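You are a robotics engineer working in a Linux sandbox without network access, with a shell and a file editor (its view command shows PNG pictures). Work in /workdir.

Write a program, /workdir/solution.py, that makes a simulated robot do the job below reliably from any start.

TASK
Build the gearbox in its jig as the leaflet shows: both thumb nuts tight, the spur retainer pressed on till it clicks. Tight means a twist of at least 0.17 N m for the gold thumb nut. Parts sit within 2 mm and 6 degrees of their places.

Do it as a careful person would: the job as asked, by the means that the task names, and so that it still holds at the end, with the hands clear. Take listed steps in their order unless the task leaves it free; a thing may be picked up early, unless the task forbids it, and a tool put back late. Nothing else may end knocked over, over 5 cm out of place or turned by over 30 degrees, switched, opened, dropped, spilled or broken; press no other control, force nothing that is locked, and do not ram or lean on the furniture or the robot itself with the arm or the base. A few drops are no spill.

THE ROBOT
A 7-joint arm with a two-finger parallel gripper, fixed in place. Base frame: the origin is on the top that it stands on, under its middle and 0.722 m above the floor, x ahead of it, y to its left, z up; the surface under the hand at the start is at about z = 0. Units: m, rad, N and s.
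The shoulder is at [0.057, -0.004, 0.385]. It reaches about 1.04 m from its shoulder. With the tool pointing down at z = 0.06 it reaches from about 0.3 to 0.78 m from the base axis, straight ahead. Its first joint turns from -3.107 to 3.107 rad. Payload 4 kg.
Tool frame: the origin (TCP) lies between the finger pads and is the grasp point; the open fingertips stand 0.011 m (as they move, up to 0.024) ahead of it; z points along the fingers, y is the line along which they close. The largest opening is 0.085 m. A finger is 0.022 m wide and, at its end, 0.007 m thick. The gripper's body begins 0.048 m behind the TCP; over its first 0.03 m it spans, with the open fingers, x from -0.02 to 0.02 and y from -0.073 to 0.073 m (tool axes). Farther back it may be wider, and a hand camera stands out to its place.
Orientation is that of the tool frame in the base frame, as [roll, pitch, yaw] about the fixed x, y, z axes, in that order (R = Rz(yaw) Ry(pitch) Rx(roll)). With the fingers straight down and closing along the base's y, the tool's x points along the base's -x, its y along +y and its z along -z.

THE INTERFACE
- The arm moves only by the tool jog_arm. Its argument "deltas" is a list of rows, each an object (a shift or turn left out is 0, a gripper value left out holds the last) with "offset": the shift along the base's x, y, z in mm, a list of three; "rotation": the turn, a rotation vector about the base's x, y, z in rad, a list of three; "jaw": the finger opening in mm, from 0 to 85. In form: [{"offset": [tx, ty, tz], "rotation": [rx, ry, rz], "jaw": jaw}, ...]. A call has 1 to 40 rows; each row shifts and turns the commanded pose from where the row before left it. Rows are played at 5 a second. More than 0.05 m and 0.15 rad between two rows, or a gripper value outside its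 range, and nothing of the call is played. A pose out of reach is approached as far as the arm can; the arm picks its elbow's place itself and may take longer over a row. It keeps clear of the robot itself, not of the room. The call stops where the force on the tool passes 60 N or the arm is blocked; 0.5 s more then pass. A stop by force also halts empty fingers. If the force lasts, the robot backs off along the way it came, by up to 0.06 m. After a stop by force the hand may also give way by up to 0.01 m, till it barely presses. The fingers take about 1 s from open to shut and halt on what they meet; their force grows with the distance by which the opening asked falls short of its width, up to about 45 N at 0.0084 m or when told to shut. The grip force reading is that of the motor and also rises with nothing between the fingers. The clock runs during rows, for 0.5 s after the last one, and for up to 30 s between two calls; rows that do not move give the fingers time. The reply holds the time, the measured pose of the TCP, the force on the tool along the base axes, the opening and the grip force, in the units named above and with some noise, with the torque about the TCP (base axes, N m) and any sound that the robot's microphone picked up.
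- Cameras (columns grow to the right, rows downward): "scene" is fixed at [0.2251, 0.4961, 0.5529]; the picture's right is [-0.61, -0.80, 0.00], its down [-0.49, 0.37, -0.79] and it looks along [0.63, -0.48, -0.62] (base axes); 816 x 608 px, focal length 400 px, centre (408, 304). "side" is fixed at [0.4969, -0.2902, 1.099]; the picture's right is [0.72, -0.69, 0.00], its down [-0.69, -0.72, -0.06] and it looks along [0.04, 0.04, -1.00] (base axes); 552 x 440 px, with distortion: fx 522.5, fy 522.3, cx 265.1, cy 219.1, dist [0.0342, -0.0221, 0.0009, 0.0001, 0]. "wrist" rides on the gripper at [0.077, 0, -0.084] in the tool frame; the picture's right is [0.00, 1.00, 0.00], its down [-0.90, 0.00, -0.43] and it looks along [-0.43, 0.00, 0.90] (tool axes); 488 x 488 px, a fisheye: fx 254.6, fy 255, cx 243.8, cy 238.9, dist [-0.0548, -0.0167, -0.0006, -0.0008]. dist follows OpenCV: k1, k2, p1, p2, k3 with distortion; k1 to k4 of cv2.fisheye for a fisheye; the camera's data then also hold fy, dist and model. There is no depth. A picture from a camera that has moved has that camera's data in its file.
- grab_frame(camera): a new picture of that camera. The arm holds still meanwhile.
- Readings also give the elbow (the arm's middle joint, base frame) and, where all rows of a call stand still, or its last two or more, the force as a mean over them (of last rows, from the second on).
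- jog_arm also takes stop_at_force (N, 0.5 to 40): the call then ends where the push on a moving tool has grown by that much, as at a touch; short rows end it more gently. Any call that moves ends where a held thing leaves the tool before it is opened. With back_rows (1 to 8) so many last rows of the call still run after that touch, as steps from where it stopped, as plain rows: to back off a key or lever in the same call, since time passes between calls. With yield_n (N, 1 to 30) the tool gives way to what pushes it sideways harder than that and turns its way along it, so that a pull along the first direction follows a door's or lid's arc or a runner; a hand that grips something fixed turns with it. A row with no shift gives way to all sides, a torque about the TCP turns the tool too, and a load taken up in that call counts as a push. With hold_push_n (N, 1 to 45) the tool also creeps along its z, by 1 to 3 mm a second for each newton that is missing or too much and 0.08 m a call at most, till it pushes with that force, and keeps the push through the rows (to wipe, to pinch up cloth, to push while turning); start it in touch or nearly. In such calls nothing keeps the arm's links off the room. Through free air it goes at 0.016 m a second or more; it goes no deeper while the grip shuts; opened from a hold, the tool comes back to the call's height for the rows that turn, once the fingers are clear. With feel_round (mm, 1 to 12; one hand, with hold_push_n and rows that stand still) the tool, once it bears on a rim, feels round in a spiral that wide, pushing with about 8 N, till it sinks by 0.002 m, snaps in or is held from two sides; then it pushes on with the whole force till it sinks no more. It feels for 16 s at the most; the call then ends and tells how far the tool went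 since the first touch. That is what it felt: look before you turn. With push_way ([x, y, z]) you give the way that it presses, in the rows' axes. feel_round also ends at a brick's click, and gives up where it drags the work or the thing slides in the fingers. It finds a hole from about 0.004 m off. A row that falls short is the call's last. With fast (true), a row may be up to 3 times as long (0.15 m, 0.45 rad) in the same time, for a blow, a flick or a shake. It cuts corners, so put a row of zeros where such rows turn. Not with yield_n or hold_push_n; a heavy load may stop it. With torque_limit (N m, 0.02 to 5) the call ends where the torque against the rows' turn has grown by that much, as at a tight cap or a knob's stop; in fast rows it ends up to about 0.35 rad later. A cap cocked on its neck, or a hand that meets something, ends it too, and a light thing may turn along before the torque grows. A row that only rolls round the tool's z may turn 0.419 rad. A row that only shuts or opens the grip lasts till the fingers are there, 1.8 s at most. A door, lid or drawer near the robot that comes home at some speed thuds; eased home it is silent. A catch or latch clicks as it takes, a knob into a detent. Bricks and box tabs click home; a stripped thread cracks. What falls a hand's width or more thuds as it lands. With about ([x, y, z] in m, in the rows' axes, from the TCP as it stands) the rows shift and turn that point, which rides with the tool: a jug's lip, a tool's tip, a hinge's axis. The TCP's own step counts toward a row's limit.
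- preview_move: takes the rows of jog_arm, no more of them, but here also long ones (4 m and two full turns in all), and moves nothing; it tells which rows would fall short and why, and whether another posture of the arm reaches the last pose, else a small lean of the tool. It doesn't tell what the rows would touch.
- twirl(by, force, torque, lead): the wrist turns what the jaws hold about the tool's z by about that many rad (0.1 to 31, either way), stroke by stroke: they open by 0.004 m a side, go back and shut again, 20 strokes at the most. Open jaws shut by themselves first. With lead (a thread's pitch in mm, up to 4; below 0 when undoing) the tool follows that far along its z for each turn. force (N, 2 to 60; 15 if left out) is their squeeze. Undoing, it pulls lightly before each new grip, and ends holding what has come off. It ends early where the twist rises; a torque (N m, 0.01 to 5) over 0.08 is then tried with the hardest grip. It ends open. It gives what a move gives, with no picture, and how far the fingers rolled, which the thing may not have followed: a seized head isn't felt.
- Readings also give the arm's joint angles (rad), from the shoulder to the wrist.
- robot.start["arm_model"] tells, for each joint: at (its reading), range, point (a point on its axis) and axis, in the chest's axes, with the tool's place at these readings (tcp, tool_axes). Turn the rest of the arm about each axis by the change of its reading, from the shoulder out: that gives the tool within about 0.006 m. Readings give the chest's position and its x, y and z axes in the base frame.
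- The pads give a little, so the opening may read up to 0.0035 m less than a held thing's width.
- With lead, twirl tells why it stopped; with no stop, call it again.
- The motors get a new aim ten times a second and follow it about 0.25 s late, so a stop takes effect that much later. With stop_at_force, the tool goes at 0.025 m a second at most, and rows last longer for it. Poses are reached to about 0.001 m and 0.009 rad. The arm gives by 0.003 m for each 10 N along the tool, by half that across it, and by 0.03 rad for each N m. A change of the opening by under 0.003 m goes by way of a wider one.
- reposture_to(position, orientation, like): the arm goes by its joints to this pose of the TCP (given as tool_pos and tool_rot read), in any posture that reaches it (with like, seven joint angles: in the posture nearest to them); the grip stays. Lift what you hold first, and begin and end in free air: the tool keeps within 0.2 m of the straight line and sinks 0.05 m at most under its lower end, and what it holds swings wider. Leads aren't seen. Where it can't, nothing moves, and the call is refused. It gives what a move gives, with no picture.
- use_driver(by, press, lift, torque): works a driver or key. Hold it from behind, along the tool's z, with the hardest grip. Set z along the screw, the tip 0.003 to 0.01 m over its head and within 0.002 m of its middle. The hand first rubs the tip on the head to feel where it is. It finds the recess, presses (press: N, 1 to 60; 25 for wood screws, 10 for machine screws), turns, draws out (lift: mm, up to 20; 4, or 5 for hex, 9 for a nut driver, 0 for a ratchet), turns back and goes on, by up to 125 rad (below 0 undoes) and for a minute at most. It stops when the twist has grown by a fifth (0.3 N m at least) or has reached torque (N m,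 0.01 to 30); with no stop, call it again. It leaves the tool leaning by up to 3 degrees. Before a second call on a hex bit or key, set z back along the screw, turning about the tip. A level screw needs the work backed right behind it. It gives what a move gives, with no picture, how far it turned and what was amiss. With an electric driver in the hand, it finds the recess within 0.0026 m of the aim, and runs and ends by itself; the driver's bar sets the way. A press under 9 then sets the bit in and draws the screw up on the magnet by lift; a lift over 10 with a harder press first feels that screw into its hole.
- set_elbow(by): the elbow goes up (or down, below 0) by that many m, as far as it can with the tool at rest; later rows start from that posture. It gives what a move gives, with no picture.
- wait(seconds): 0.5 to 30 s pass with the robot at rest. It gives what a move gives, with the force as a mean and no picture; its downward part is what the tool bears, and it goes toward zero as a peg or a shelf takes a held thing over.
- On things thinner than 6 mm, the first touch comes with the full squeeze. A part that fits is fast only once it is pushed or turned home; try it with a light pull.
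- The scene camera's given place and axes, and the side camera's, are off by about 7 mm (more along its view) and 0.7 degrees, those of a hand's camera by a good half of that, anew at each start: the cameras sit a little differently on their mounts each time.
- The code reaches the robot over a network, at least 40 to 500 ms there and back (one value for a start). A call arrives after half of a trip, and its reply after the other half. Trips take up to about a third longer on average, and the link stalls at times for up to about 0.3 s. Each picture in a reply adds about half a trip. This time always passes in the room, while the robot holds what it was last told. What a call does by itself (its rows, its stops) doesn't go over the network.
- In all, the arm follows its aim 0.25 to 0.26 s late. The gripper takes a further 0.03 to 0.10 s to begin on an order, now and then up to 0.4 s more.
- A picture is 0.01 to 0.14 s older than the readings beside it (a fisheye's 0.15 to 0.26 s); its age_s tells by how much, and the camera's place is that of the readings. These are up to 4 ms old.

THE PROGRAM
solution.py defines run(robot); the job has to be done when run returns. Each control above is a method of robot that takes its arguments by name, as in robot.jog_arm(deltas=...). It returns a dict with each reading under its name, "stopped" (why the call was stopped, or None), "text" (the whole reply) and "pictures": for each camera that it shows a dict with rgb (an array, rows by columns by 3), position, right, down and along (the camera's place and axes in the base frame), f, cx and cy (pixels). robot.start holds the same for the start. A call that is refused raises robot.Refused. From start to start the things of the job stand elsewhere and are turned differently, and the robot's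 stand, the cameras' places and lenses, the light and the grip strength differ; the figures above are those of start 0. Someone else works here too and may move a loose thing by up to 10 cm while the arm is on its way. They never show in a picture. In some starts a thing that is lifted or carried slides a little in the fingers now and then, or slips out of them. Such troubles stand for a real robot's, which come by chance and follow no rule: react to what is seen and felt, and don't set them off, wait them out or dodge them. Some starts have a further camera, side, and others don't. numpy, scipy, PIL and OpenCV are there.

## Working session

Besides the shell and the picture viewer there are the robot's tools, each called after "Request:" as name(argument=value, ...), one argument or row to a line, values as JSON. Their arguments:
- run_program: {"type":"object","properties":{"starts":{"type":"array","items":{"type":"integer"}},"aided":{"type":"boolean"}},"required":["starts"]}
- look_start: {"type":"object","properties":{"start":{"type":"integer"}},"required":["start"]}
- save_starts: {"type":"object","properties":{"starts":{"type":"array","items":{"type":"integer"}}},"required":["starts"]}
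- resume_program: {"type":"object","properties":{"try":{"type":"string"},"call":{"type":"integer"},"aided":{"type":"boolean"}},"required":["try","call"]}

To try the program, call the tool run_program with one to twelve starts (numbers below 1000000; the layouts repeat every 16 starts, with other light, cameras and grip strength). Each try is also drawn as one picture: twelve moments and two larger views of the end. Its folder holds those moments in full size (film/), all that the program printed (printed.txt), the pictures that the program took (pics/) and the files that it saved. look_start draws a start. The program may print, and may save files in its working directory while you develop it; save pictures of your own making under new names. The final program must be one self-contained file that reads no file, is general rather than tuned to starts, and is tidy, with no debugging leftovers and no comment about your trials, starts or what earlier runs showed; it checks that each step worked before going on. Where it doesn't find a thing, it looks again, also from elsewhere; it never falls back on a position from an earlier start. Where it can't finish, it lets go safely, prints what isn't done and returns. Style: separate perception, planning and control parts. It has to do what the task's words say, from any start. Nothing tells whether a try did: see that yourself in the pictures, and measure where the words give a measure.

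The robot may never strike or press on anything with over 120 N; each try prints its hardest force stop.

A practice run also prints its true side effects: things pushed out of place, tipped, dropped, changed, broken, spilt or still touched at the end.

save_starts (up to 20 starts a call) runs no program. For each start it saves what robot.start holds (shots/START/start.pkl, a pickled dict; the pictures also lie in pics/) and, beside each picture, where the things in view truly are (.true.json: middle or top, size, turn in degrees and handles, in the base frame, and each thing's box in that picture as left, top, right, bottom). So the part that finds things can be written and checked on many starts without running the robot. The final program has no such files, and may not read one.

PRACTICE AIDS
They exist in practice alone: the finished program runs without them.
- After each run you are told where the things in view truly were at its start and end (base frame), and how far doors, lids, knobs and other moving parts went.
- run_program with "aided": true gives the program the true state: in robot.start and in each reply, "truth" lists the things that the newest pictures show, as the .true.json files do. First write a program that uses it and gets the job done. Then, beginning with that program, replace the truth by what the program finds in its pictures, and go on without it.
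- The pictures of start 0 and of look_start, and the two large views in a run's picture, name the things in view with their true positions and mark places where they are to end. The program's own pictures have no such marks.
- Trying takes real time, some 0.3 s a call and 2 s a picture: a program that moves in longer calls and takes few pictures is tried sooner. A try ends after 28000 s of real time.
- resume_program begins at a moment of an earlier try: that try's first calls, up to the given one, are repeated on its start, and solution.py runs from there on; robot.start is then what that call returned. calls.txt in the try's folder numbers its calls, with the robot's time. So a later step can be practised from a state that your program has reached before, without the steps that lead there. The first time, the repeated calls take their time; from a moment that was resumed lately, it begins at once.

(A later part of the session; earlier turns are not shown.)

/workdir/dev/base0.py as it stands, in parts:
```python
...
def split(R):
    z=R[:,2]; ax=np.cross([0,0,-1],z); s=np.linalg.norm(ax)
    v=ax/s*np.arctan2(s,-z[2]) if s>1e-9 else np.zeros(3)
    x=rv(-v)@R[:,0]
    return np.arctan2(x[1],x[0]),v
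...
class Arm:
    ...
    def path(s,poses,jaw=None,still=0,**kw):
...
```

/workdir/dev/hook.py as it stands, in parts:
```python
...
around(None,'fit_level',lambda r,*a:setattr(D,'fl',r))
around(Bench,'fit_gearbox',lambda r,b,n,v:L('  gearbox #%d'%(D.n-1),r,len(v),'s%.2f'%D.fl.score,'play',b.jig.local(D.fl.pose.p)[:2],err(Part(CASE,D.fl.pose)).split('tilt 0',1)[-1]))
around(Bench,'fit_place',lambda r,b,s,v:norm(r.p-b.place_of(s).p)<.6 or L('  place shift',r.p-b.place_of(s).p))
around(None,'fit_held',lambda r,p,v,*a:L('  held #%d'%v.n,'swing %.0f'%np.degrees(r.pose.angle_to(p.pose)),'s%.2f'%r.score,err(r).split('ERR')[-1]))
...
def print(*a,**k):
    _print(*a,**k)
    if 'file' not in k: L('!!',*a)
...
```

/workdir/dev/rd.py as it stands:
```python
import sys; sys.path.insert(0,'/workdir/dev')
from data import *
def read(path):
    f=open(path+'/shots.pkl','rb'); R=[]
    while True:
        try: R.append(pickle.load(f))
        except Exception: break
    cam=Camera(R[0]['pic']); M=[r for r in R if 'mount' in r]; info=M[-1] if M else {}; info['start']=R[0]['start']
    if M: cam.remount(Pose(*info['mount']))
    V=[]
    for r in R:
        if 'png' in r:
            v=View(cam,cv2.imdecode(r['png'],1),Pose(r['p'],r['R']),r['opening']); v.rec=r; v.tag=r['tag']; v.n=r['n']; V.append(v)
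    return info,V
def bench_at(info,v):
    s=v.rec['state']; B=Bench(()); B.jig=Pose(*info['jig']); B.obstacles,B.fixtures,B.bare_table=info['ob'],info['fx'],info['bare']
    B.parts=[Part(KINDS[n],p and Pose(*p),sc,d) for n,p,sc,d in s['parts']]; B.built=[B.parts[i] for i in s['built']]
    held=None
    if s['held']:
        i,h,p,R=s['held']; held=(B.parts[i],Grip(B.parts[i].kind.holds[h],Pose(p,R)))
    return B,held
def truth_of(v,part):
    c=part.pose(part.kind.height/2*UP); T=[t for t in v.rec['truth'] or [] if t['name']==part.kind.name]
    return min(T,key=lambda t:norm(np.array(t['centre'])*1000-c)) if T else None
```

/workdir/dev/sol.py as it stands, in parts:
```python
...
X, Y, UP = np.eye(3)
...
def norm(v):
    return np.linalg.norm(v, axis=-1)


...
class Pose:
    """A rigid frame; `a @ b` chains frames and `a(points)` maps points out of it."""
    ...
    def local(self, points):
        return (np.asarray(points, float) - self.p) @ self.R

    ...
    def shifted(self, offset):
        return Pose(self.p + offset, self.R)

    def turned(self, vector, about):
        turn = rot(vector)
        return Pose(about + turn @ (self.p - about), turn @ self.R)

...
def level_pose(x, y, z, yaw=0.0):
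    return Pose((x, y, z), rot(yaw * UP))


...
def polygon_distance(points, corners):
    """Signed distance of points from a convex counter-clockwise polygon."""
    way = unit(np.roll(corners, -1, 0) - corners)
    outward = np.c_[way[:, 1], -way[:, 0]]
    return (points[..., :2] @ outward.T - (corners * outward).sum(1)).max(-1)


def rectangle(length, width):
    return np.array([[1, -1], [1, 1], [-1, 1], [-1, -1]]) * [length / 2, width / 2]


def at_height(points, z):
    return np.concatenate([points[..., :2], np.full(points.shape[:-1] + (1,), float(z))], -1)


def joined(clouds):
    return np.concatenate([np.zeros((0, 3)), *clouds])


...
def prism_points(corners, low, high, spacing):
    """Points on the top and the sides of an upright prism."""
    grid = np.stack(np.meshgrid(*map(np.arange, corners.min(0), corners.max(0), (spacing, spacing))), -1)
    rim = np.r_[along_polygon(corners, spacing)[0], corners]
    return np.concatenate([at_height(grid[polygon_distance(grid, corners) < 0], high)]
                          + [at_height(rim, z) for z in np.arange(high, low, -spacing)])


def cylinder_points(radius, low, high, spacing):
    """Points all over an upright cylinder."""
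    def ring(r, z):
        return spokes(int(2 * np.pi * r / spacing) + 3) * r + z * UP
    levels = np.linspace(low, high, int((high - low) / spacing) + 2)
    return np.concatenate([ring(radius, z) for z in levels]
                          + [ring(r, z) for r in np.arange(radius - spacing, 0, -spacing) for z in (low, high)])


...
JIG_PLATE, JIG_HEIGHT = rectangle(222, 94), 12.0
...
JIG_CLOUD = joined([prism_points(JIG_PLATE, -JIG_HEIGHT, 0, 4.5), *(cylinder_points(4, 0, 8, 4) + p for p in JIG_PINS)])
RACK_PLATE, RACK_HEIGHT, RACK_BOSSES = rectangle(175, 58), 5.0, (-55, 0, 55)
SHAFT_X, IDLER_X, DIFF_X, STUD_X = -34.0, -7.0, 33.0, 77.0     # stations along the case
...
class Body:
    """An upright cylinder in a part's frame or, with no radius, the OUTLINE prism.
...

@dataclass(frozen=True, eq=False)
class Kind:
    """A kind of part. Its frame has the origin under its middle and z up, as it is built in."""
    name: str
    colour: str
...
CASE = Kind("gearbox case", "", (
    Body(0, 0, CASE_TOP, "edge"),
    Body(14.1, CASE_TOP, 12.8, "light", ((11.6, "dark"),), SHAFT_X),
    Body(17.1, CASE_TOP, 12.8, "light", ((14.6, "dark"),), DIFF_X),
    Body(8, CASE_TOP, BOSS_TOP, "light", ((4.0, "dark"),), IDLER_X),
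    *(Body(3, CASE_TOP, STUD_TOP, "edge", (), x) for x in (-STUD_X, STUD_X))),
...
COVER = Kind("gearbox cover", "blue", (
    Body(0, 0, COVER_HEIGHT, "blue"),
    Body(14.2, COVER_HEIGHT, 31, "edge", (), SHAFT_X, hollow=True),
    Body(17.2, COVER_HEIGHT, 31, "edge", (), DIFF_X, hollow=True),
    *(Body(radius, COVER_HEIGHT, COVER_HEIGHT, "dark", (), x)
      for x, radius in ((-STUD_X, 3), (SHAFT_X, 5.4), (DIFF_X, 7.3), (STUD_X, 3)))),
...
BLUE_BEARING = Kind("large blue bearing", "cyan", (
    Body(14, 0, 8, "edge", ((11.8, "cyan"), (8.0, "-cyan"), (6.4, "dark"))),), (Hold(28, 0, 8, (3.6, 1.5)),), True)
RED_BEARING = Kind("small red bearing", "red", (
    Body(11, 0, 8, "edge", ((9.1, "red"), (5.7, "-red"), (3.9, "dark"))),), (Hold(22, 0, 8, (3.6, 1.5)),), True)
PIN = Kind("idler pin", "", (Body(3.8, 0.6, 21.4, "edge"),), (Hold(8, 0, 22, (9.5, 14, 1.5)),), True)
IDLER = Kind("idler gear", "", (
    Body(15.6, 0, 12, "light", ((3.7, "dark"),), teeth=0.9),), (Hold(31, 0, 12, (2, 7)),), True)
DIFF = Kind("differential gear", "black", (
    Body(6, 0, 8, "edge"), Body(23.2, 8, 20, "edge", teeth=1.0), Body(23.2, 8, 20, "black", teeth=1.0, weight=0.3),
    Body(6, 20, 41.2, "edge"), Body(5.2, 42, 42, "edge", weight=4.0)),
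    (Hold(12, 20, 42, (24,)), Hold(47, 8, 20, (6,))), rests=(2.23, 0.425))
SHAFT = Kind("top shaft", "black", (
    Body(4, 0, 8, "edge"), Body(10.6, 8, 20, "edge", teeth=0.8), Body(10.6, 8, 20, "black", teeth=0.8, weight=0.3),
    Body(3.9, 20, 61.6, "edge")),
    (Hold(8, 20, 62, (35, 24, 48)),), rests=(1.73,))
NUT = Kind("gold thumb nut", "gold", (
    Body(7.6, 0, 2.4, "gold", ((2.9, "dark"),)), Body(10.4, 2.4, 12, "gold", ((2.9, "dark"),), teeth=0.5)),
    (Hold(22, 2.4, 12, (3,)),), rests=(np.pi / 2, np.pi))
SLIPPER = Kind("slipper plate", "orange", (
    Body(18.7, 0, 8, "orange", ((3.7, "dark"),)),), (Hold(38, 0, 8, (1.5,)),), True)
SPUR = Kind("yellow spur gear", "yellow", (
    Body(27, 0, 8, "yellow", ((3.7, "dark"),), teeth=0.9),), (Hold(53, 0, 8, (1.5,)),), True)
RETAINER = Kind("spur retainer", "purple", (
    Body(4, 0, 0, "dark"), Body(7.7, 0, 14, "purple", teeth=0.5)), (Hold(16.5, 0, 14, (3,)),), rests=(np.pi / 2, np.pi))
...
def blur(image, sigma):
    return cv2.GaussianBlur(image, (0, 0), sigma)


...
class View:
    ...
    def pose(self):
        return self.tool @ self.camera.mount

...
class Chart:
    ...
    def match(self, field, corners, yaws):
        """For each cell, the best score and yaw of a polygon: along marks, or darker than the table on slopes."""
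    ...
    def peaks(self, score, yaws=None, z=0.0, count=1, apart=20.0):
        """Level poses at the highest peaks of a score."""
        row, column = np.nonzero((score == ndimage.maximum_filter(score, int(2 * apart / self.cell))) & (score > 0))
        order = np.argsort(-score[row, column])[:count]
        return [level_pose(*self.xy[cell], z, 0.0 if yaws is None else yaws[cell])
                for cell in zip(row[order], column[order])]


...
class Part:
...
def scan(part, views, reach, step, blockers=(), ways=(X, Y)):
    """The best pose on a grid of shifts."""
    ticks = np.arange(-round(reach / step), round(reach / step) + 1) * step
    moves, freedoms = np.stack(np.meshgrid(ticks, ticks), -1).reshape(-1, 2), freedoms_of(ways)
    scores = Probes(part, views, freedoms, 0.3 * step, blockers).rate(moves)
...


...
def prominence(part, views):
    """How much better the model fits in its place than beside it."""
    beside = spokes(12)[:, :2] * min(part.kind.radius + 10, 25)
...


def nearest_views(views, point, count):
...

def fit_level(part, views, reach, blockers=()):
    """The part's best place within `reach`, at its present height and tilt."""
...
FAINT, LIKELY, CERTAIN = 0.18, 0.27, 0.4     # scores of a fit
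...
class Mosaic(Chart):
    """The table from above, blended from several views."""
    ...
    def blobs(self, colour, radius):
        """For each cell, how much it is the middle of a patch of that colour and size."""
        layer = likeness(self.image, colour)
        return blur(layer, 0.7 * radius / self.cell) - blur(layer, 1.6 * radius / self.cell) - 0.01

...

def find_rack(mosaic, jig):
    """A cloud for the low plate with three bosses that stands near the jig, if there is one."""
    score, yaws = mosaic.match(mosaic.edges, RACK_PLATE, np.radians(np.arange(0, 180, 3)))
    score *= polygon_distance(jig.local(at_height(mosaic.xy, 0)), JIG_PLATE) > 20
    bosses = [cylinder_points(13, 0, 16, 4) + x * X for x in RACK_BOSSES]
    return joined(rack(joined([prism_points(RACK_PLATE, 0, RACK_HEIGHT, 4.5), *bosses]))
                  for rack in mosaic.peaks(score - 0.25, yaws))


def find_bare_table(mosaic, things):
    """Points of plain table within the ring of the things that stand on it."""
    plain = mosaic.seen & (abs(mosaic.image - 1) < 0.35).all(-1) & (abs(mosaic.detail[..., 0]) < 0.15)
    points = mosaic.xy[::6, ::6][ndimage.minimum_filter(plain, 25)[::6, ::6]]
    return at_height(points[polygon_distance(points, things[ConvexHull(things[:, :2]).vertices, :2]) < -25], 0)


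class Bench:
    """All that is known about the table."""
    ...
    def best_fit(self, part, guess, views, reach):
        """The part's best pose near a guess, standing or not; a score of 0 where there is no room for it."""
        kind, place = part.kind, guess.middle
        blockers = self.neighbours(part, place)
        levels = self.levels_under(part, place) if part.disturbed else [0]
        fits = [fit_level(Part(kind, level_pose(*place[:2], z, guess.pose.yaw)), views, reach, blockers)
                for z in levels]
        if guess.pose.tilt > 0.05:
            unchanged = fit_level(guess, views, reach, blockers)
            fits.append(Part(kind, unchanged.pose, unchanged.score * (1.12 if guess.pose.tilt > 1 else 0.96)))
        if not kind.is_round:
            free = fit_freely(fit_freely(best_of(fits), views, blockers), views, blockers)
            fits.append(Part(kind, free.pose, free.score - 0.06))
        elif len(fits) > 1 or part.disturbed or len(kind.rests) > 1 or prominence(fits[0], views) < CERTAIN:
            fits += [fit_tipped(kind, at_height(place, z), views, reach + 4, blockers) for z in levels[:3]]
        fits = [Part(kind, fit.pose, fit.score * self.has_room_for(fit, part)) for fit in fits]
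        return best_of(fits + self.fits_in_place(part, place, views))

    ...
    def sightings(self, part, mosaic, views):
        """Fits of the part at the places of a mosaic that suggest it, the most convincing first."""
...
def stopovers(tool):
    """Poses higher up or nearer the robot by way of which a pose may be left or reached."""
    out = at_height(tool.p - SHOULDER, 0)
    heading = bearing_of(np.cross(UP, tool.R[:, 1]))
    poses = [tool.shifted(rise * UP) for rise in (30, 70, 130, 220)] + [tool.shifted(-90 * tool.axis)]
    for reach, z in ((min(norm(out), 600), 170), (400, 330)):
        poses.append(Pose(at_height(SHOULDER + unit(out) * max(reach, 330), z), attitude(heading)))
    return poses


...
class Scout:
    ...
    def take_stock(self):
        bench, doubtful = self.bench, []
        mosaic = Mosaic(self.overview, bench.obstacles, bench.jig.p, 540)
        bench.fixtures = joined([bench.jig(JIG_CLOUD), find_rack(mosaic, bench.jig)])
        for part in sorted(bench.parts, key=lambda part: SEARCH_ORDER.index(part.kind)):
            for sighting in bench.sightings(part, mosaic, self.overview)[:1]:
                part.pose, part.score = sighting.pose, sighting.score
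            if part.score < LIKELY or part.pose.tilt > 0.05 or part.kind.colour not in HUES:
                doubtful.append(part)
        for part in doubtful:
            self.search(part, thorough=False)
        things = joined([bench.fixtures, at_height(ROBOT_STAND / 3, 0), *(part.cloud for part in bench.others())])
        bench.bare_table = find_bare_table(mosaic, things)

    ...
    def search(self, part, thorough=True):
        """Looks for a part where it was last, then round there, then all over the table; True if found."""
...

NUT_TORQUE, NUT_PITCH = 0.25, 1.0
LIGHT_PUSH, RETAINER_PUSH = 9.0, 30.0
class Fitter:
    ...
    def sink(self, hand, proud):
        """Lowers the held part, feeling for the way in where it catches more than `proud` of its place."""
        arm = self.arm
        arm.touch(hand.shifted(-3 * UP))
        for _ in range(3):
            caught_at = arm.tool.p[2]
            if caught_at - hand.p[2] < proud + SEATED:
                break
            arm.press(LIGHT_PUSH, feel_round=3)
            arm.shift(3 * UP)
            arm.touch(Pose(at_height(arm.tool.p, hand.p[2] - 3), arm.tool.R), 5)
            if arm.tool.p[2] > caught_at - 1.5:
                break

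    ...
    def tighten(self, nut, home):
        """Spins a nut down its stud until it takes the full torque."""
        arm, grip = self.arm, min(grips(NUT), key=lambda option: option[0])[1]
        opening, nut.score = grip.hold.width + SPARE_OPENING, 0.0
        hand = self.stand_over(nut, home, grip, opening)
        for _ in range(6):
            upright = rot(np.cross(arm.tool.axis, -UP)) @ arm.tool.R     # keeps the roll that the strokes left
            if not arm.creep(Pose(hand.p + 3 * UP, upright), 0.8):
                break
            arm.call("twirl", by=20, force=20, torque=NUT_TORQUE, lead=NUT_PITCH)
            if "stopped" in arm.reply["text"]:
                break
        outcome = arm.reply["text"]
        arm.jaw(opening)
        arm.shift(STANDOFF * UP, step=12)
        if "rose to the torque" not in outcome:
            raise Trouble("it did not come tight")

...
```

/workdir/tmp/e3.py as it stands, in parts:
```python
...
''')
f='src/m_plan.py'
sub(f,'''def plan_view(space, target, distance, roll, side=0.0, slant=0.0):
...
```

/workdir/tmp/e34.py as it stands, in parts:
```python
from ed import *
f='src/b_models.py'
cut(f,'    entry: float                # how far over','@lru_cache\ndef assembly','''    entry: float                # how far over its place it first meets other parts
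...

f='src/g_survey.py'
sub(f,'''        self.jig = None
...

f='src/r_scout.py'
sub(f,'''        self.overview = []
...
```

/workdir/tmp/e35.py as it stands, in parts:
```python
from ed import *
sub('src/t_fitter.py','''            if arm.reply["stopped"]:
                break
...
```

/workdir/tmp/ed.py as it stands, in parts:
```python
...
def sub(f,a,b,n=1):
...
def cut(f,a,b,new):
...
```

View /workdir/tmp/a.png

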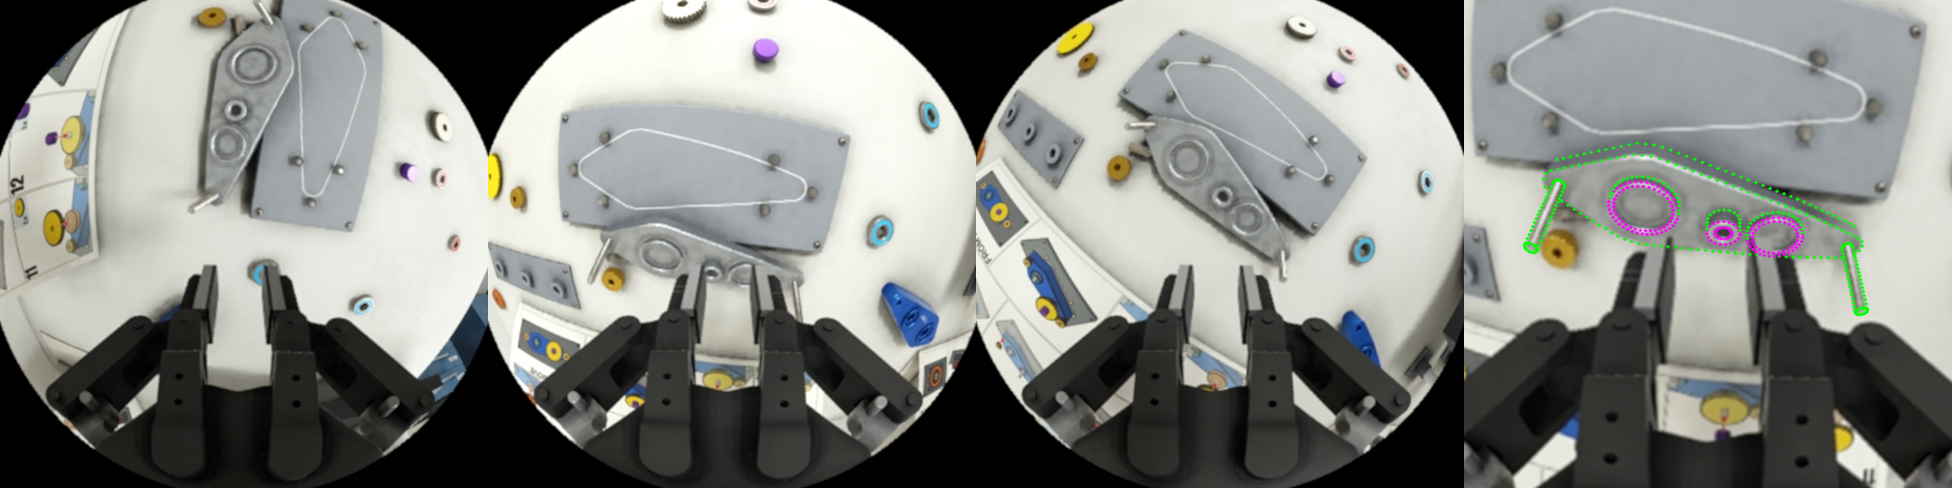

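```bash
cd /workdir; cat > dev/scan.py <<'EOF'
# near misses of a run: python3 dev/scan.py 015
import sys,glob,re,numpy as np
for f in sorted(glob.glob(f'/workdir/runs/{sys.argv[1]}_start*/log.txt'),key=lambda f:int(re.findall(r'start(\d+)',f)[0])):
    out=[]; step='map'; seen=set()
    for l in open(f):
        m=None
        if '=====' in l: step=l.split()[2]
        elif '!!' in l: m=l.split('!!')[1].strip().split(': ')[-1][:28]
        elif 'feel_round' in l: m='feel'
        elif 'SLID' in l and 'open 0.' not in l: m='slid'+re.sub(r'\s+',' ',re.search(r'\[.*\] tilt \d+',l).group())
        elif 'held #' in l and 'swing 0' not in l: m=re.search(r'swing \d+',l).group()
        elif 'creep False' in l or 'REFUSED' in l or 'place shift' in l: m=re.sub(r'\s+',' ',l[7:48])
        elif 'gearbox #' in l and float(re.search(r' s(-?[\d.]+)',l).group(1))<.36: m='gb'+re.search(r' s(-?[\d.]+)',l).group()
        elif ('refit' in l) and 'True' in l and 'ERR' in l:
            e=np.array(re.search(r'ERR \[(.*?)\]',l).group(1).split(),float); s=float(re.search(r' s(-?[\d.]+) at',l).group(1))
            if np.hypot(*e[:2])>1.6 or abs(e[2])>1.4 or s<.3: m=f"{l.split()[3][:5]} s{s} {e}"
        elif 'inspect' in l and 'False' in l: m='insF'
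        if m: out.append(f'{step}:{m}')
    print(re.findall(r'start(\d+)',f)[0],' | '.join(f'{o} x{out.count(o)}' if out.count(o)>1 else o for o in dict.fromkeys(out)))
EOF
python3 dev/scan.py 015; grep -B6 -A5 "did not get hold" runs/015_start{0,2}/log.txt | cut -d- -f2- | cut -c1-190
```

```text
0 2:feel | 3:feel | 7:feel | 8:the fingers did not get hold | 8:insF | 9:feel | 14:The gearbox is built.
2 7:slid[-3.2 -2.1 -3.4] tilt 0 | 7:feel | 11: place shift [-0.6 0.3 0. ]  | 11:check s0.56 [ 0.3  0.1 -2. ] | 14:the fingers did not get hold | 14:insF | 14:The gearbox is built.
7 1:feel | 2:it slipped out of the finger | 2:insF x2 | 2:it was not found x2 | 2:small red bearing, idler pin
10 map:gearbox case, large blue bea
14 2:feel | 11:slid[ 1. -1.5 67.5] tilt 1 | 11:it slipped out of the finger | 11:feel | 14:The gearbox is built.
19 0:feel | 5:it slipped out of the finger | 5:confi s0.49 [ 4.3  2.6 -0.9] | 5:slid[-4.4 0.3 -0.3] tilt 2 | 6:it slipped out of the finger x2 | 8:feel | 9:it slipped out of the finger | 9:insF | 10: place shift [ 0.2 -0.6 0. ]  | 10:feel | 11:feel | 13: place shift [ 0.1 -0.8 0. ]  | 14:The gearbox is built.
20 map:insF x5 | 0:feel | 3:confi s0.67 [-137.6   38.4   -4.8] | 3: creep False [-2.3 -3.6 7.9] F [-1.3 0 | 3:the hand met something on th x8 | 3:confi s0.5 [-137.5   36.7   -4.8] | 3: creep False [-2.1 -3.6 7.6] F [-0.3 -1 | 3:confi s0.57 [-136.5   39.7   -7.1] | 3: creep False [-0.4 -2.8 7.9] F [-0.9 -0 | 3:confi s0.66 [-136.7   39.    -7.1] | 3: creep False [-1.2 -1.1 7.1] F [0.4 0.5 | 3:confi s0.53 [-136.7   39.9   -7.1] | 3: creep False [-1.9 -3.7 6.5] F [0.3 0.3 | 3:confi s0.64 [-137.2   38.5   -7.1] | 3: creep False [-0.9 -2.9 7.7] F [0.3 0.3 | 3:confi s0.55 [-137.3   39.5   -7.1] | 3: creep False [-1.5 -1.2 8.2] F [-0.5 0 | 3:confi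 s0.59 [-137.1   38.9   -7.1] | 3: creep False [-1.2 -2.8 6.3] F [ 2.6 -2 | 3:idler pin, idler gear, diffe
24 0:it slipped out of the finger | 0:insF x2 | 0:there is no room to take hol x7 | 0:gearbox case, large blue bea
25 0:feel | 5:slid[-1.4 -0.7 0.5] tilt 1 | 6:confi s0.54 [ 1.5 -0.1  1.5] | 6:slid[0.5 0.1 1.8] tilt 99 | 6:confi s0.6 [-0.6  0.2  1.5] | 6:slid[-1.6 -0.3 -0. ] tilt 99 | 7:slid[-1.4 -0.2 3. ] tilt 5 | 7:slid[ 3.7 -2.8 -6.6] tilt 0 | 7:feel | 9:slid[ 1.5 0.6 -3.6] tilt 0 | 9:feel | 9:it did not come tight | 9:insF x10 | 9: REFUSED reposture_to [0.041661729484829 | 9:it was not found | 9:LIMIT
27 map:insF x2 | 3:confi s0.49 [ 1.8  1.7 -0.3] | 3:slid[-0.2 0.6 -1.5] tilt 1 | 6:slid[-0.9 -0.2 -2.4] tilt 0 | 7:slid[-1.3 -0.1 1.8] tilt 3 | 7:slid[ 1.1 -0.2 -1.7] tilt 0 | 7:feel | 8:feel | 11:feel | 14:The gearbox is built.
28 2:feel | 3:feel | 6: place shift [-0.4 -0.5 0. ]  | 6:slid[-1.3 0.1 -1. ] tilt 0 | 6:feel | 8:feel | 9:feel | 10: place shift [1. 0.2 0. ]  x2 | 10:it slipped out of the finger | 10:insF | 11: place shift [ 0.3 -1.1 0. ]  | 12: place shift [-0.1 -1. 0. ]  | 13: place shift [ 0.3 -1.1 0. ]  | 14: place shift [ 0.3 -0.9 0. ]  | 14:The gearbox is built.
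31 2:feel | 7:slid[-0.2 -0.2 -2.5] tilt 0 | 7:feel | 10: place shift [ 0.6 -0.2 0. ]  | 10:feel | 13: place shift [ 0.7 -0.5 0. ]  | 14:it is not where it was seen | 14:insF | 14:The gearbox is built.
 625.2   gearbox #54 True 2 s0.47 play [-0.1  0. ]  ERR [-0.  -0.  -0.5] ttilt 0 dyaw 0.2
 625.2   refit #54 check_seated True gearbox cover s0.47 at [ 591.4 -174.7   36.5] tilt 0 ERR [ 0.4 -0.7 -0.5] ttilt 0 dyaw -0.2
 625.2 ===== 8 gold thumb nut call 324 cpu 85
 625.2  plan direct True w 22 lean 0 tip 3.0 q [-0.7  1.3  0.   0.9 -0.   1.   0.9]
 634.0   refit #55 confirm True gold thumb nut s0.56 at [ 553.  -442.1    6. ] tilt 0 ERR [-0.  -0.1  0. ] ttilt 0
 641.6   grasp False 22 0.0 32.8 F [ 0.   0.2 -0.1]
runs/015_start0/log.txt: 644.8 !! gold thumb nut: the fingers did not get hold of it
 659.7  inspect #57 gold thumb nut False guess [ 553.  -442.1    7.2] 0.00 | gold thumb nut s0.01 at [ 555.5 -441.2    6. ] tilt 0 ERR [75.5 61.8 -0. ] ttilt 0
 678.2  inspect #61 gold thumb nut True guess [ 480.4 -502.7    7.2] 0.56 | gold thumb nut s0.71 at [ 480.  -502.7    6. ] tilt 0 ERR [-0.   0.3  0. ] ttilt 0
 678.2  plan direct True w 22 lean 0 tip 3.0 q [-0.9  1.2  0.   0.9 -0.   1.  -2.1]
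 682.8   refit #62 confirm True gold thumb nut s0.67 at [ 480.1 -502.6    6. ] tilt 0 ERR [0.1 0.4 0. ] ttilt 0
 693.3   creep True [ 0.1  1.  -1. ] F [-0.8 -0.9 -0.4]
-
1610.8   gearbox #83 True 2 s0.51 play [-0.6 -0.6]  ERR [ 0.2  0.6 -0.5] ttilt 0 dyaw 0.1
1610.8   refit #83 check_seated True yellow spur gear s0.63 at [ 566.9 -291.2   68. ] tilt 0 ERR [-0.1 -0.2 -0. ] ttilt 0
1610.8 ===== 14 spur retainer call 611 cpu 100
1610.8  plan direct True w 16.5 lean 0 tip 3.0 q [-0.8  1.   0.   1.6 -0.   0.6 -0.9]
1619.2   refit #84 confirm True spur retainer s0.59 at [ 432.8 -368.4    7. ] tilt 0 ERR [-0.2 -0.4  0. ] ttilt 0
1629.3   grasp False 16.5 0.0 20.0 F [ 0.2 -0.1  0.1]
runs/015_start2/log.txt:1632.9 !! spur retainer: the fingers did not get hold of it
1641.6  inspect #86 spur retainer False guess [ 432.8 -368.4    7. ] 0.00 | spur retainer s0.00 at [ 423.1 -378.1    7. ] tilt 0 ERR [-82.9  44.9   0. ] ttilt 0
1658.9  inspect #90 spur retainer True guess [ 506.4 -423.5    7. ] 0.59 | spur retainer s0.60 at [ 506.1 -423.7    7. ] tilt 0 ERR [ 0.1 -0.7  0. ] ttilt 0
1658.9  plan direct True w 16.5 lean 0 tip 3.0 q [-0.8  1.2  0.   1.2 -0.   0.8 -2.1]
1662.9   refit #91 confirm True spur retainer s0.61 at [ 505.7 -423.7    7. ] tilt 0 ERR [-0.3 -0.7  0. ] ttilt 0
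1672.6   grasp True 16.5 16.6 24.7 F [-0.1 -0.1  0.5]
```

```bash
cd /workdir; for s in 0 2 25 27 31 14; do echo "-- $s"; sed -n '/===== 7/,/===== 8/p' runs/015_start$s/log.txt | grep -v "=====\|check_seated" | sed 's/gearbox cover//; s/  */ /g' | cut -c1-130; done; echo; sed -n '/===== 5/,/===== 6/p' runs/015_start19/log.txt | sed 's/differential gear//g; s/  */ /g' | cut -c1-150
```

```text
-- 0
 561.6 plan direct True w 59 lean 0 tip 2.0 q [ 0.1 0.9 0. 2. -0. 0.2 -1. ]
 571.4 refit #51 confirm True s0.60 at [446.7 81. 15.5] tilt 0 ERR [-0.3 -1. -0.5] ttilt 0 dyaw -0.5
 583.5 grasp True 59 58.8 44.1 F [-0.3 -0.1 2.2]
 590.9 held #52 swing 0 s0.26 [0.6 0.1 0.2] ttilt 0 dyaw 0.5
 600.3 creep True [-0.9 -0.4 0.8] F [ 0.1 0. -1.1]
 604.4 touch [-1.4 -0.2 45.3] F [0.2 0. 1.2]
 604.4 >> jog_arm the tool went since the first touch: [0.0017, 0.0002, -0.042] / stopped in row 10: it sank and bears again, or i
 609.8 press 9.0 {'feel_round': 3} [ 612.5 -196.4 42.5] F [-0.1 -0. 1.8] open 58.8
 613.1 touch [ 0.7 -0.1 3.3] F [ 0.2 0.4 -1.4]
 625.2 gearbox #54 True 2 s0.47 play [-0.1 0. ] ERR [-0. -0. -0.5] ttilt 0 dyaw 0.2
-- 2
 488.9 plan direct True w 59 lean 0 tip 2.0 q [-0.1 0.9 0. 2.1 -0. 0.2 2.7]
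 501.0 refit #52 confirm True s0.61 at [471.9 -47.2 15.5] tilt 0 ERR [-0.1 -0.2 -0.5] ttilt 0 dyaw 0.3
 511.3 grasp True 59 58.8 24.6 F [0.3 0. 0.2]
 524.7 held #53 swing 0 s0.37 [ 0.7 -0.3 0.4] ttilt 0 dyaw 0.4
 532.6 creep True [ 0.3 -1.1 -0.5] F [ 0.6 -0.1 -1.8]
 541.0 touch [ 0.3 -0.4 8. ] F [ 0.9 0.3 -2.2]
 541.0 >> jog_arm the tool went since the first touch: [0.0026, -0.0023, -0.0031] F [-0.7, 2.9, 4.5]
 541.0 SLID jog_arm t 558.6 [-3.2 -2.1 -3.4] tilt 0 open 58.8
 558.6 press 9.0 {'feel_round': 3} [ 615.4 -341. 38.7] F [-0.5 1.9 6.1] open 58.8
 560.4 touch [0. 0. 0.6] F [2. 2.9 0.3]
 572.0 gearbox #55 True 2 s0.46 play [ 1.5 -0.5] ERR [ 0.8 -0.9 -0.5] ttilt 0 dyaw 0.8
-- 25
 585.2 plan direct True w 59 lean 0 tip 2.0 q [ 1. 1.2 0. 1. -0. 0.9 -1.5]
 593.4 refit #57 confirm True s0.56 at [381.8 561.2 15.5] tilt 0 ERR [ 0.8 0.2 -0.5] ttilt 0 dyaw -0.7
 603.2 grasp True 59 58.7 25.3 F [-0. -0.1 0.1]
 611.2 held #58 swing 0 s0.36 [-0.5 -0. -0.8] ttilt 0 dyaw -0.4
 617.5 SLID jog_arm t 622.1 [-1.4 -0.2 3. ] tilt 5 open 58.7
 622.1 touch [-0. -0.3 38.9] F [-0.5 0.2 -1.9]
 622.1 >> jog_arm the tool went since the first touch: [-0.0009, 0.0003, -0.0034] / stopped in row 10: it sank and bears again, or
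 622.1 SLID jog_arm t 639.6 [ 3.7 -2.8 -6.6] tilt 0 open 58.7
 639.6 press 9.0 {'feel_round': 3} [295.7 228.7 39.4] F [-1.5 -1.6 3.9] open 58.7
 641.6 touch [-0.7 0.8 -0.3] F [ 0.9 0.7 -0.9]
 651.9 gearbox #60 True 2 s0.50 play [0.7 0.5] ERR [ 0.5 0.4 -0.5] ttilt 0 dyaw -0.5
-- 27
 566.3 plan direct True w 59 lean 0 tip 2.0 q [ 0.1 1. 0. 1.7 -0. 0.5 -1.2]
 574.5 refit #59 confirm True s0.56 at [537.5 76.7 15.5] tilt 0 ERR [ 0.5 -0.3 -0.5] ttilt 0 dyaw -0.6
 584.1 grasp True 59 58.7 24.1 F [-0.3 0.1 0. ]
 590.6 held #60 swing 0 s0.30 [ 0.2 0.1 -0.7] ttilt 0 dyaw -1.2
 597.5 SLID jog_arm t 601.6 [-1.3 -0.1 1.8] tilt 3 open 58.7
 601.6 touch [ 0.5 0.8 43.9] F [ 0.3 0.4 -2.2]
 601.6 >> jog_arm the tool went since the first touch: [-0.0003, -0.0017, -0.0382] / stopped in row 10: it sank and bears again, o
 601.6 SLID jog_arm t 607.5 [ 1.1 -0.2 -1.7] tilt 0 open 58.7
 607.5 press 9.0 {'feel_round': 3} [ 649.1 -231.4 41.9] F [-0.5 0.5 2.8] open 58.7
 610.1 touch [ 0.2 -0.3 2.2] F [-0.2 1.1 1.7]
 619.9 gearbox #62 True 2 s0.45 play [0.3 0.9] ERR [ 1.1 0. -0.5] ttilt 0 dyaw 0.3
-- 31
 490.7 plan direct True w 59 lean 10 tip 2.0 q [-0.8 0.9 0. 2.4 0.9 -0.1 -1.4]
 504.2 refit #54 confirm True s0.60 at [ 238.9 -171.5 15.5] tilt 0 ERR [ 0.9 -0.5 -0.5] ttilt 0 dyaw -0.9
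 513.5 grasp True 59 58.7 34.0 F [0.1 0.1 0.2]
 524.6 held #55 swing 0 s0.40 [-0.3 0.9 -0.6] ttilt 0 dyaw -0.4
 536.5 touch [ 0.3 0.9 30.9] F [ 0.1 0.8 -2.7]
 536.5 >> jog_arm the tool went since the first touch: [-0.0011, 0.0002, -0.0013] F [0.1, -0.2, 6.4]
 536.5 SLID jog_arm t 555.6 [-0.2 -0.2 -2.5] tilt 0 open 58.7
 555.6 press 9.0 {'feel_round': 3} [ 574.6 -159.1 42.3] F [-1.2 1.4 5.5] open 58.7
 557.4 touch [0. 0. 1.1] F [4.3 0.8 3. ]
 566.9 gearbox #57 True 2 s0.47 play [-1.4 -1.1] ERR [-1.1 0.7 -0.5] ttilt 0 dyaw -0.8
-- 14
 436.1 plan direct True w 59 lean 0 tip 2.0 q [ 0.2 0.9 0. 1.9 -0. 0.3 -0.1]
 442.2 refit #51 confirm True s0.66 at [509.6 78.3 15.5] tilt 0 ERR [-0.4 0.3 -0.5] ttilt 0 dyaw 0.3
 450.1 creep True [-0.9 -0.4 -1.2] F [ 0.5 0.9 -0.2]
 451.4 grasp True 59 59.1 25.5 F [0. 0.1 0.2]
 463.8 held #52 swing 0 s0.45 [-0.6 -0.2 -0. ] ttilt 0 dyaw -0.5
 478.6 touch [-0.3 0.2 2.8] F [ 1.1 0.9 -0.3]
 487.0 gearbox #54 True 2 s0.43 play [-0.3 -0.6] ERR [-0.6 0.6 -0.5] ttilt 0 dyaw -0.4

 381.1 ===== 5 call 238 cpu 86
 381.1 plan direct False w 12 lean 0 tip 24.0 q [-1. 1.5 0. 0.4 0.3 1.5 -0.9]
 390.2 refit #45 confirm True s0.54 at [ 310.5 -594.7 21.8] tilt 24 ERR [-0.5 0.3 0.8] ttilt 24
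 399.6 grasp True 12 12.0 26.8 F [0.2 0.1 0.3]
 403.6 >> reposture_to stopped: the held thing left the tool F [-1.1, 0.6, 0.3]
 403.6 SLID reposture_to t 406.4 [ 19.7 -106.7 35.2] tilt 0 open 0.0
 406.4 !! : it slipped out of the fingers
 437.2 inspect #48 True guess [ 170.7 -544.7 14. ] 0.00 | s0.30 at [ 151.3 -561.2 20.1] tilt 15 ERR [ 3.3 1.8 -0.9] ttilt 0
 437.2 plan direct False w 12 lean 0 tip 24.0 q [-1.3 1. 0. 1.6 0.5 0.5 1.5]
 443.3 refit #49 confirm True s0.49 at [ 152.3 -560.4 20.1] tilt 15 ERR [ 4.3 2.6 -0.9] ttilt 0
 450.7 creep True [-1. -0.1 -0.5] F [ 0. -0.9 0.7]
 452.1 grasp True 12 12.0 26.9 F [-0. -0.1 0.3]
 452.1 SLID jog_arm t 453.5 [-4.4 0.3 -0.3] tilt 2 open 12.0
 462.4 touch [0.5 0.1 8.9] F [-0.4 -0.5 -0.4]
 481.4 inspect #51 True guess [ 113.4 -576.3 14. ] 0.00 | s0.55 at [ 113.6 -575.5 21. ] tilt 0 ERR [-0.4 0.5 0. ] ttilt 0
 481.4 plan direct True w 12 lean 0 tip 24.0 q [-1.5 1.1 0. 1.3 -0. 0.7 -2.1]
 487.2 refit #52 confirm True s0.59 at [ 113.3 -575.7 21. ] tilt 0 ERR [-0.7 0.3 0. ] ttilt 0
 496.5 grasp True 12 12.0 26.2 F [-0.1 0.1 0.1]
 511.3 touch [-0.1 -1.6 3.3] F [-0.2 0.5 -0.6]
 518.0 gearbox #54 True 2 s0.47 play [0.4 0.1] ERR [ 0.1 0.7 -0.5] ttilt 0 dyaw -0.1
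 518.0 refit #54 check_seated True s0.51 at [ 244.2 -575.3 42. ] tilt 0 ERR [-0.8 -0.3 -0. ] ttilt 0
 518.0 ===== 6 top shaft call 317 cpu 95
```

```bash
cd /workdir; cat > tmp/t55.py <<'EOF'
import sys; sys.path.insert(0,'/workdir/dev')
from rd import *
info,V=read('runs/015_start20'); W=[V[i] for i in (45,46,57,58,59,60,61,62)]
res=[]
for r in (9,10,11,12):
  for h in (11,13,15,17):
    for hole in (3.5,4.5,5.5):
      k=Kind('boss','',(Body(r,5,h,'edge',((hole,'dark'),)),),())
      F=[fit_level(Part(k,level_pose(x,y,0)),W,8) for x,y in ((712,-110),(753,-150),(795,-192))]
      res.append((np.mean([f.score for f in F]).round(3),r,h,hole,[round(f.score,2) for f in F],[f.pose.p[:2].round(1) for f in F]))
for x in sorted(res,key=lambda x:-x[0])[:6]: print(x)
EOF
python3 tmp/t55.py | sed 's/np.float64//g; s/array//g'
```

```text
((0.592), 10, 13, 4.5, [(0.66), (0.65), (0.47)], [([ 710.3, -110. ]), ([ 750.9, -150.8]), ([ 797.4, -201.4])])
((0.562), 11, 13, 4.5, [(0.59), (0.6), (0.49)], [([ 710.2, -110. ]), ([ 751. , -151.1]), ([ 797. , -199.5])])
((0.558), 10, 11, 4.5, [(0.62), (0.62), (0.44)], [([ 710.6, -109.7]), ([ 752., -151.]), ([ 800.4, -196.8])])
((0.556), 11, 11, 4.5, [(0.6), (0.62), (0.45)], [([ 710.6, -109.6]), ([ 752., -151.]), ([ 799., -201.])])
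((0.553), 10, 13, 3.5, [(0.55), (0.61), (0.49)], [([ 710.1, -110.1]), ([ 750.8, -150.7]), ([ 795.5, -201.6])])
((0.541), 9, 13, 4.5, [(0.56), (0.57), (0.49)], [([ 710. , -109.9]), ([ 750.4, -150.4]), ([ 797.1, -201.6])])
```

```bash
cd /workdir/tmp; cp -r ../src src_015; cat > e36.py <<'EOF'
from ed import *
# models
sub('src/b_models.py','rectangle(175, 58), 5.0, (-55, 0, 55)','rectangle(175, 58), 5.0, (-62, 0, 62)')
sub('src/b_models.py','''

@dataclass(frozen=True, eq=False)
class Step:''','''RACK_BOSS = Kind("boss of the rack", "", (Body(10.4, RACK_HEIGHT, 13, "edge", ((4.5, "dark"),)),), ())


@dataclass(frozen=True, eq=False)
class Step:''')
# survey
g='src/g_survey.py'
sub(g,"return blur(layer, 0.7 * radius / self.cell) - blur(layer, 1.6 * radius / self.cell) - 0.01",
      "return blur(layer, 0.7 * radius / self.cell) - 1.6 * blur(layer, 1.6 * radius / self.cell) - 0.005")
cut(g,'def find_rack(','def find_bare_table','''def find_rack(mosaic, views, jig):
    """A cloud for the low plate with three bosses that stands near the jig, if there is one."""
    score, yaws = mosaic.match(mosaic.edges, RACK_PLATE, np.radians(np.arange(0, 180, 3)))
    score *= polygon_distance(jig.local(at_height(mosaic.xy, 0)), JIG_PLATE) > 20
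    racks = [(FAINT, joined([]))]
    for plate in mosaic.peaks(score, yaws, count=4, apart=50):
        if witnesses := nearest_views(views, plate.p, 3):
            bosses = [fit_level(Part(RACK_BOSS, plate @ Pose(x * X)), witnesses, 10) for x in RACK_BOSSES]
            racks.append((np.mean([prominence(boss, witnesses) for boss in bosses]), joined(
                [plate(prism_points(RACK_PLATE, 0, RACK_HEIGHT, 4.5)), *(boss.cloud for boss in bosses)])))
    return max(racks, key=lambda rack: rack[0])[1]


''')
sub(g,'for z in levels[:3]]','for z in levels]')
# routes
sub('src/m_plan.py','''    poses = [tool.shifted(rise * UP) for rise in (30, 70, 130, 220)] + [tool.shifted(-90 * tool.axis)]
''','''    poses = [tool.turned(turn * UP, tool.p).shifted(rise * UP)
             for rise, turn in ((30, 0), (70, 0), (100, -0.6), (100, 0.6), (130, 0), (220, 0))]
    poses.append(tool.shifted(-90 * tool.axis))
''')
# nuts
f='src/t_fitter.py'
sub(f,'NUT_TORQUE, NUT_PITCH = 0.25, 1.0','''NUT_PITCH = 1.0
NUT_ROUNDS = [(20, 0.25)] * 2 + [(45, 0.25)] + [(45, 0.21)] * 4     # squeeze and torque; less torque if the pads slip''')
sub(f,'''        for _ in range(6):
            upright''','''        for squeeze, torque in NUT_ROUNDS:
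            upright''')
sub(f,'force=20, torque=NUT_TORQUE','force=squeeze, torque=torque')
sub('src/r_scout.py','find_rack(mosaic, bench.jig)','find_rack(mosaic, self.overview, bench.jig)')
EOF
python3 e36.py; cd ..; dev/build.sh dev/hook.py; cat > tmp/t56.py <<'EOF'
# survey test over logged runs: python3 tmp/t56.py half
import sys; sys.path.insert(0,'/workdir/dev')
from rd import *
import sol
cv2.setNumThreads(1)
R=sorted(glob.glob('runs/01[2456789]_start*')+glob.glob('runs/02*_start*'),reverse=True)
if len(sys.argv)>2: R=[r for r in R if any(r.startswith('runs/'+a) for a in sys.argv[2:])]
for r in R[int(sys.argv[1])::2]:
    info,V=read(r); jig=Pose(*info['jig']); t0=time.time()
    S=[v for v in V if v.tag.startswith('stereo')][::2]+[v for v in V if v.tag.startswith('calib')]
    TT=[t for v in S for t in v.rec['truth'] or []]
    if not TT: continue
    B=Bench((COVER,SPUR,SLIPPER,BLUE_BEARING,BLUE_BEARING,RED_BEARING,RED_BEARING,RETAINER,NUT,NUT,DIFF,SHAFT,CASE,IDLER,PIN))
    B.obstacles=info['ob']; M=Mosaic(S,B.obstacles,jig.p,540); rack=find_rack(M,S,jig); B.fixtures=joined([rack,jig(JIG_CLOUD)]); o=[]
    for part in B.parts:
        kind=part.kind; T=[np.array(t['centre'])*1000 for t in TT if t['name']==kind.name] or [np.zeros(3)]
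        F=B.sightings(part,M,S); ok=[min(norm((f.pose(kind.height/2*UP)-c)[:2]) for c in T)<12 for f in F]
        if F: part.pose=F[0].pose
        if not F or not ok[0] or F[0].score<.27 or any(f.score>F[0].score-.1 for f,k in zip(F,ok) if not k):
            o.append(kind.name.split()[-2][:3]+kind.name.split()[-1][:2]+' '+' '.join('%d%s%s'%(f.score*100,'t' if f.pose.tilt>.01 else '','' if k else 'x') for f,k in zip(F[:3],ok)))
    print(r[5:],'rack',jig.local(rack.mean(0))[:2].round() if len(rack) else None,'|'.join(o),'%.0fs'%(time.time()-t0),flush=True)
EOF
(timeout 570 python3 tmp/t56.py 0 015 012 > tmp/m1.txt 2>&1 & timeout 570 python3 tmp/t56.py 1 015 012 > tmp/m2.txt 2>&1; wait); cat tmp/m1.txt tmp/m2.txt
```

```text
015_start7 rack [200. 127.]  37s
015_start28 rack [200. 127.]  43s
015_start25 rack [198. 128.] topsh 32x 13x 42s
015_start20 rack [199. 127.] idlpi 23x 21x 20x 38s
015_start19 rack [200. 127.] difge 26 24tx 22tx 46s
015_start10 rack [198. 127.]  43s
012_start8 rack [200. 129.] idlpi 39 39 31x 40s
012_start12 rack [200. 127.]  43s
015_start31 rack [199. 127.] difge 26tx 25 21tx 49s
015_start27 rack [200. 127.] difge 26tx 21 17tx|idlpi 26x 24 22x 48s
015_start24 rack [200. 129.] idlpi 37 37 32x 44s
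015_start2 rack [198. 126.] difge 29 25tx 21tx 47s
015_start14 rack [199. 127.]  42s
015_start0 rack [199. 127.]  47s
012_start4 rack [199. 127.] blube 26|idlpi 20x 20x 20x 47s
```

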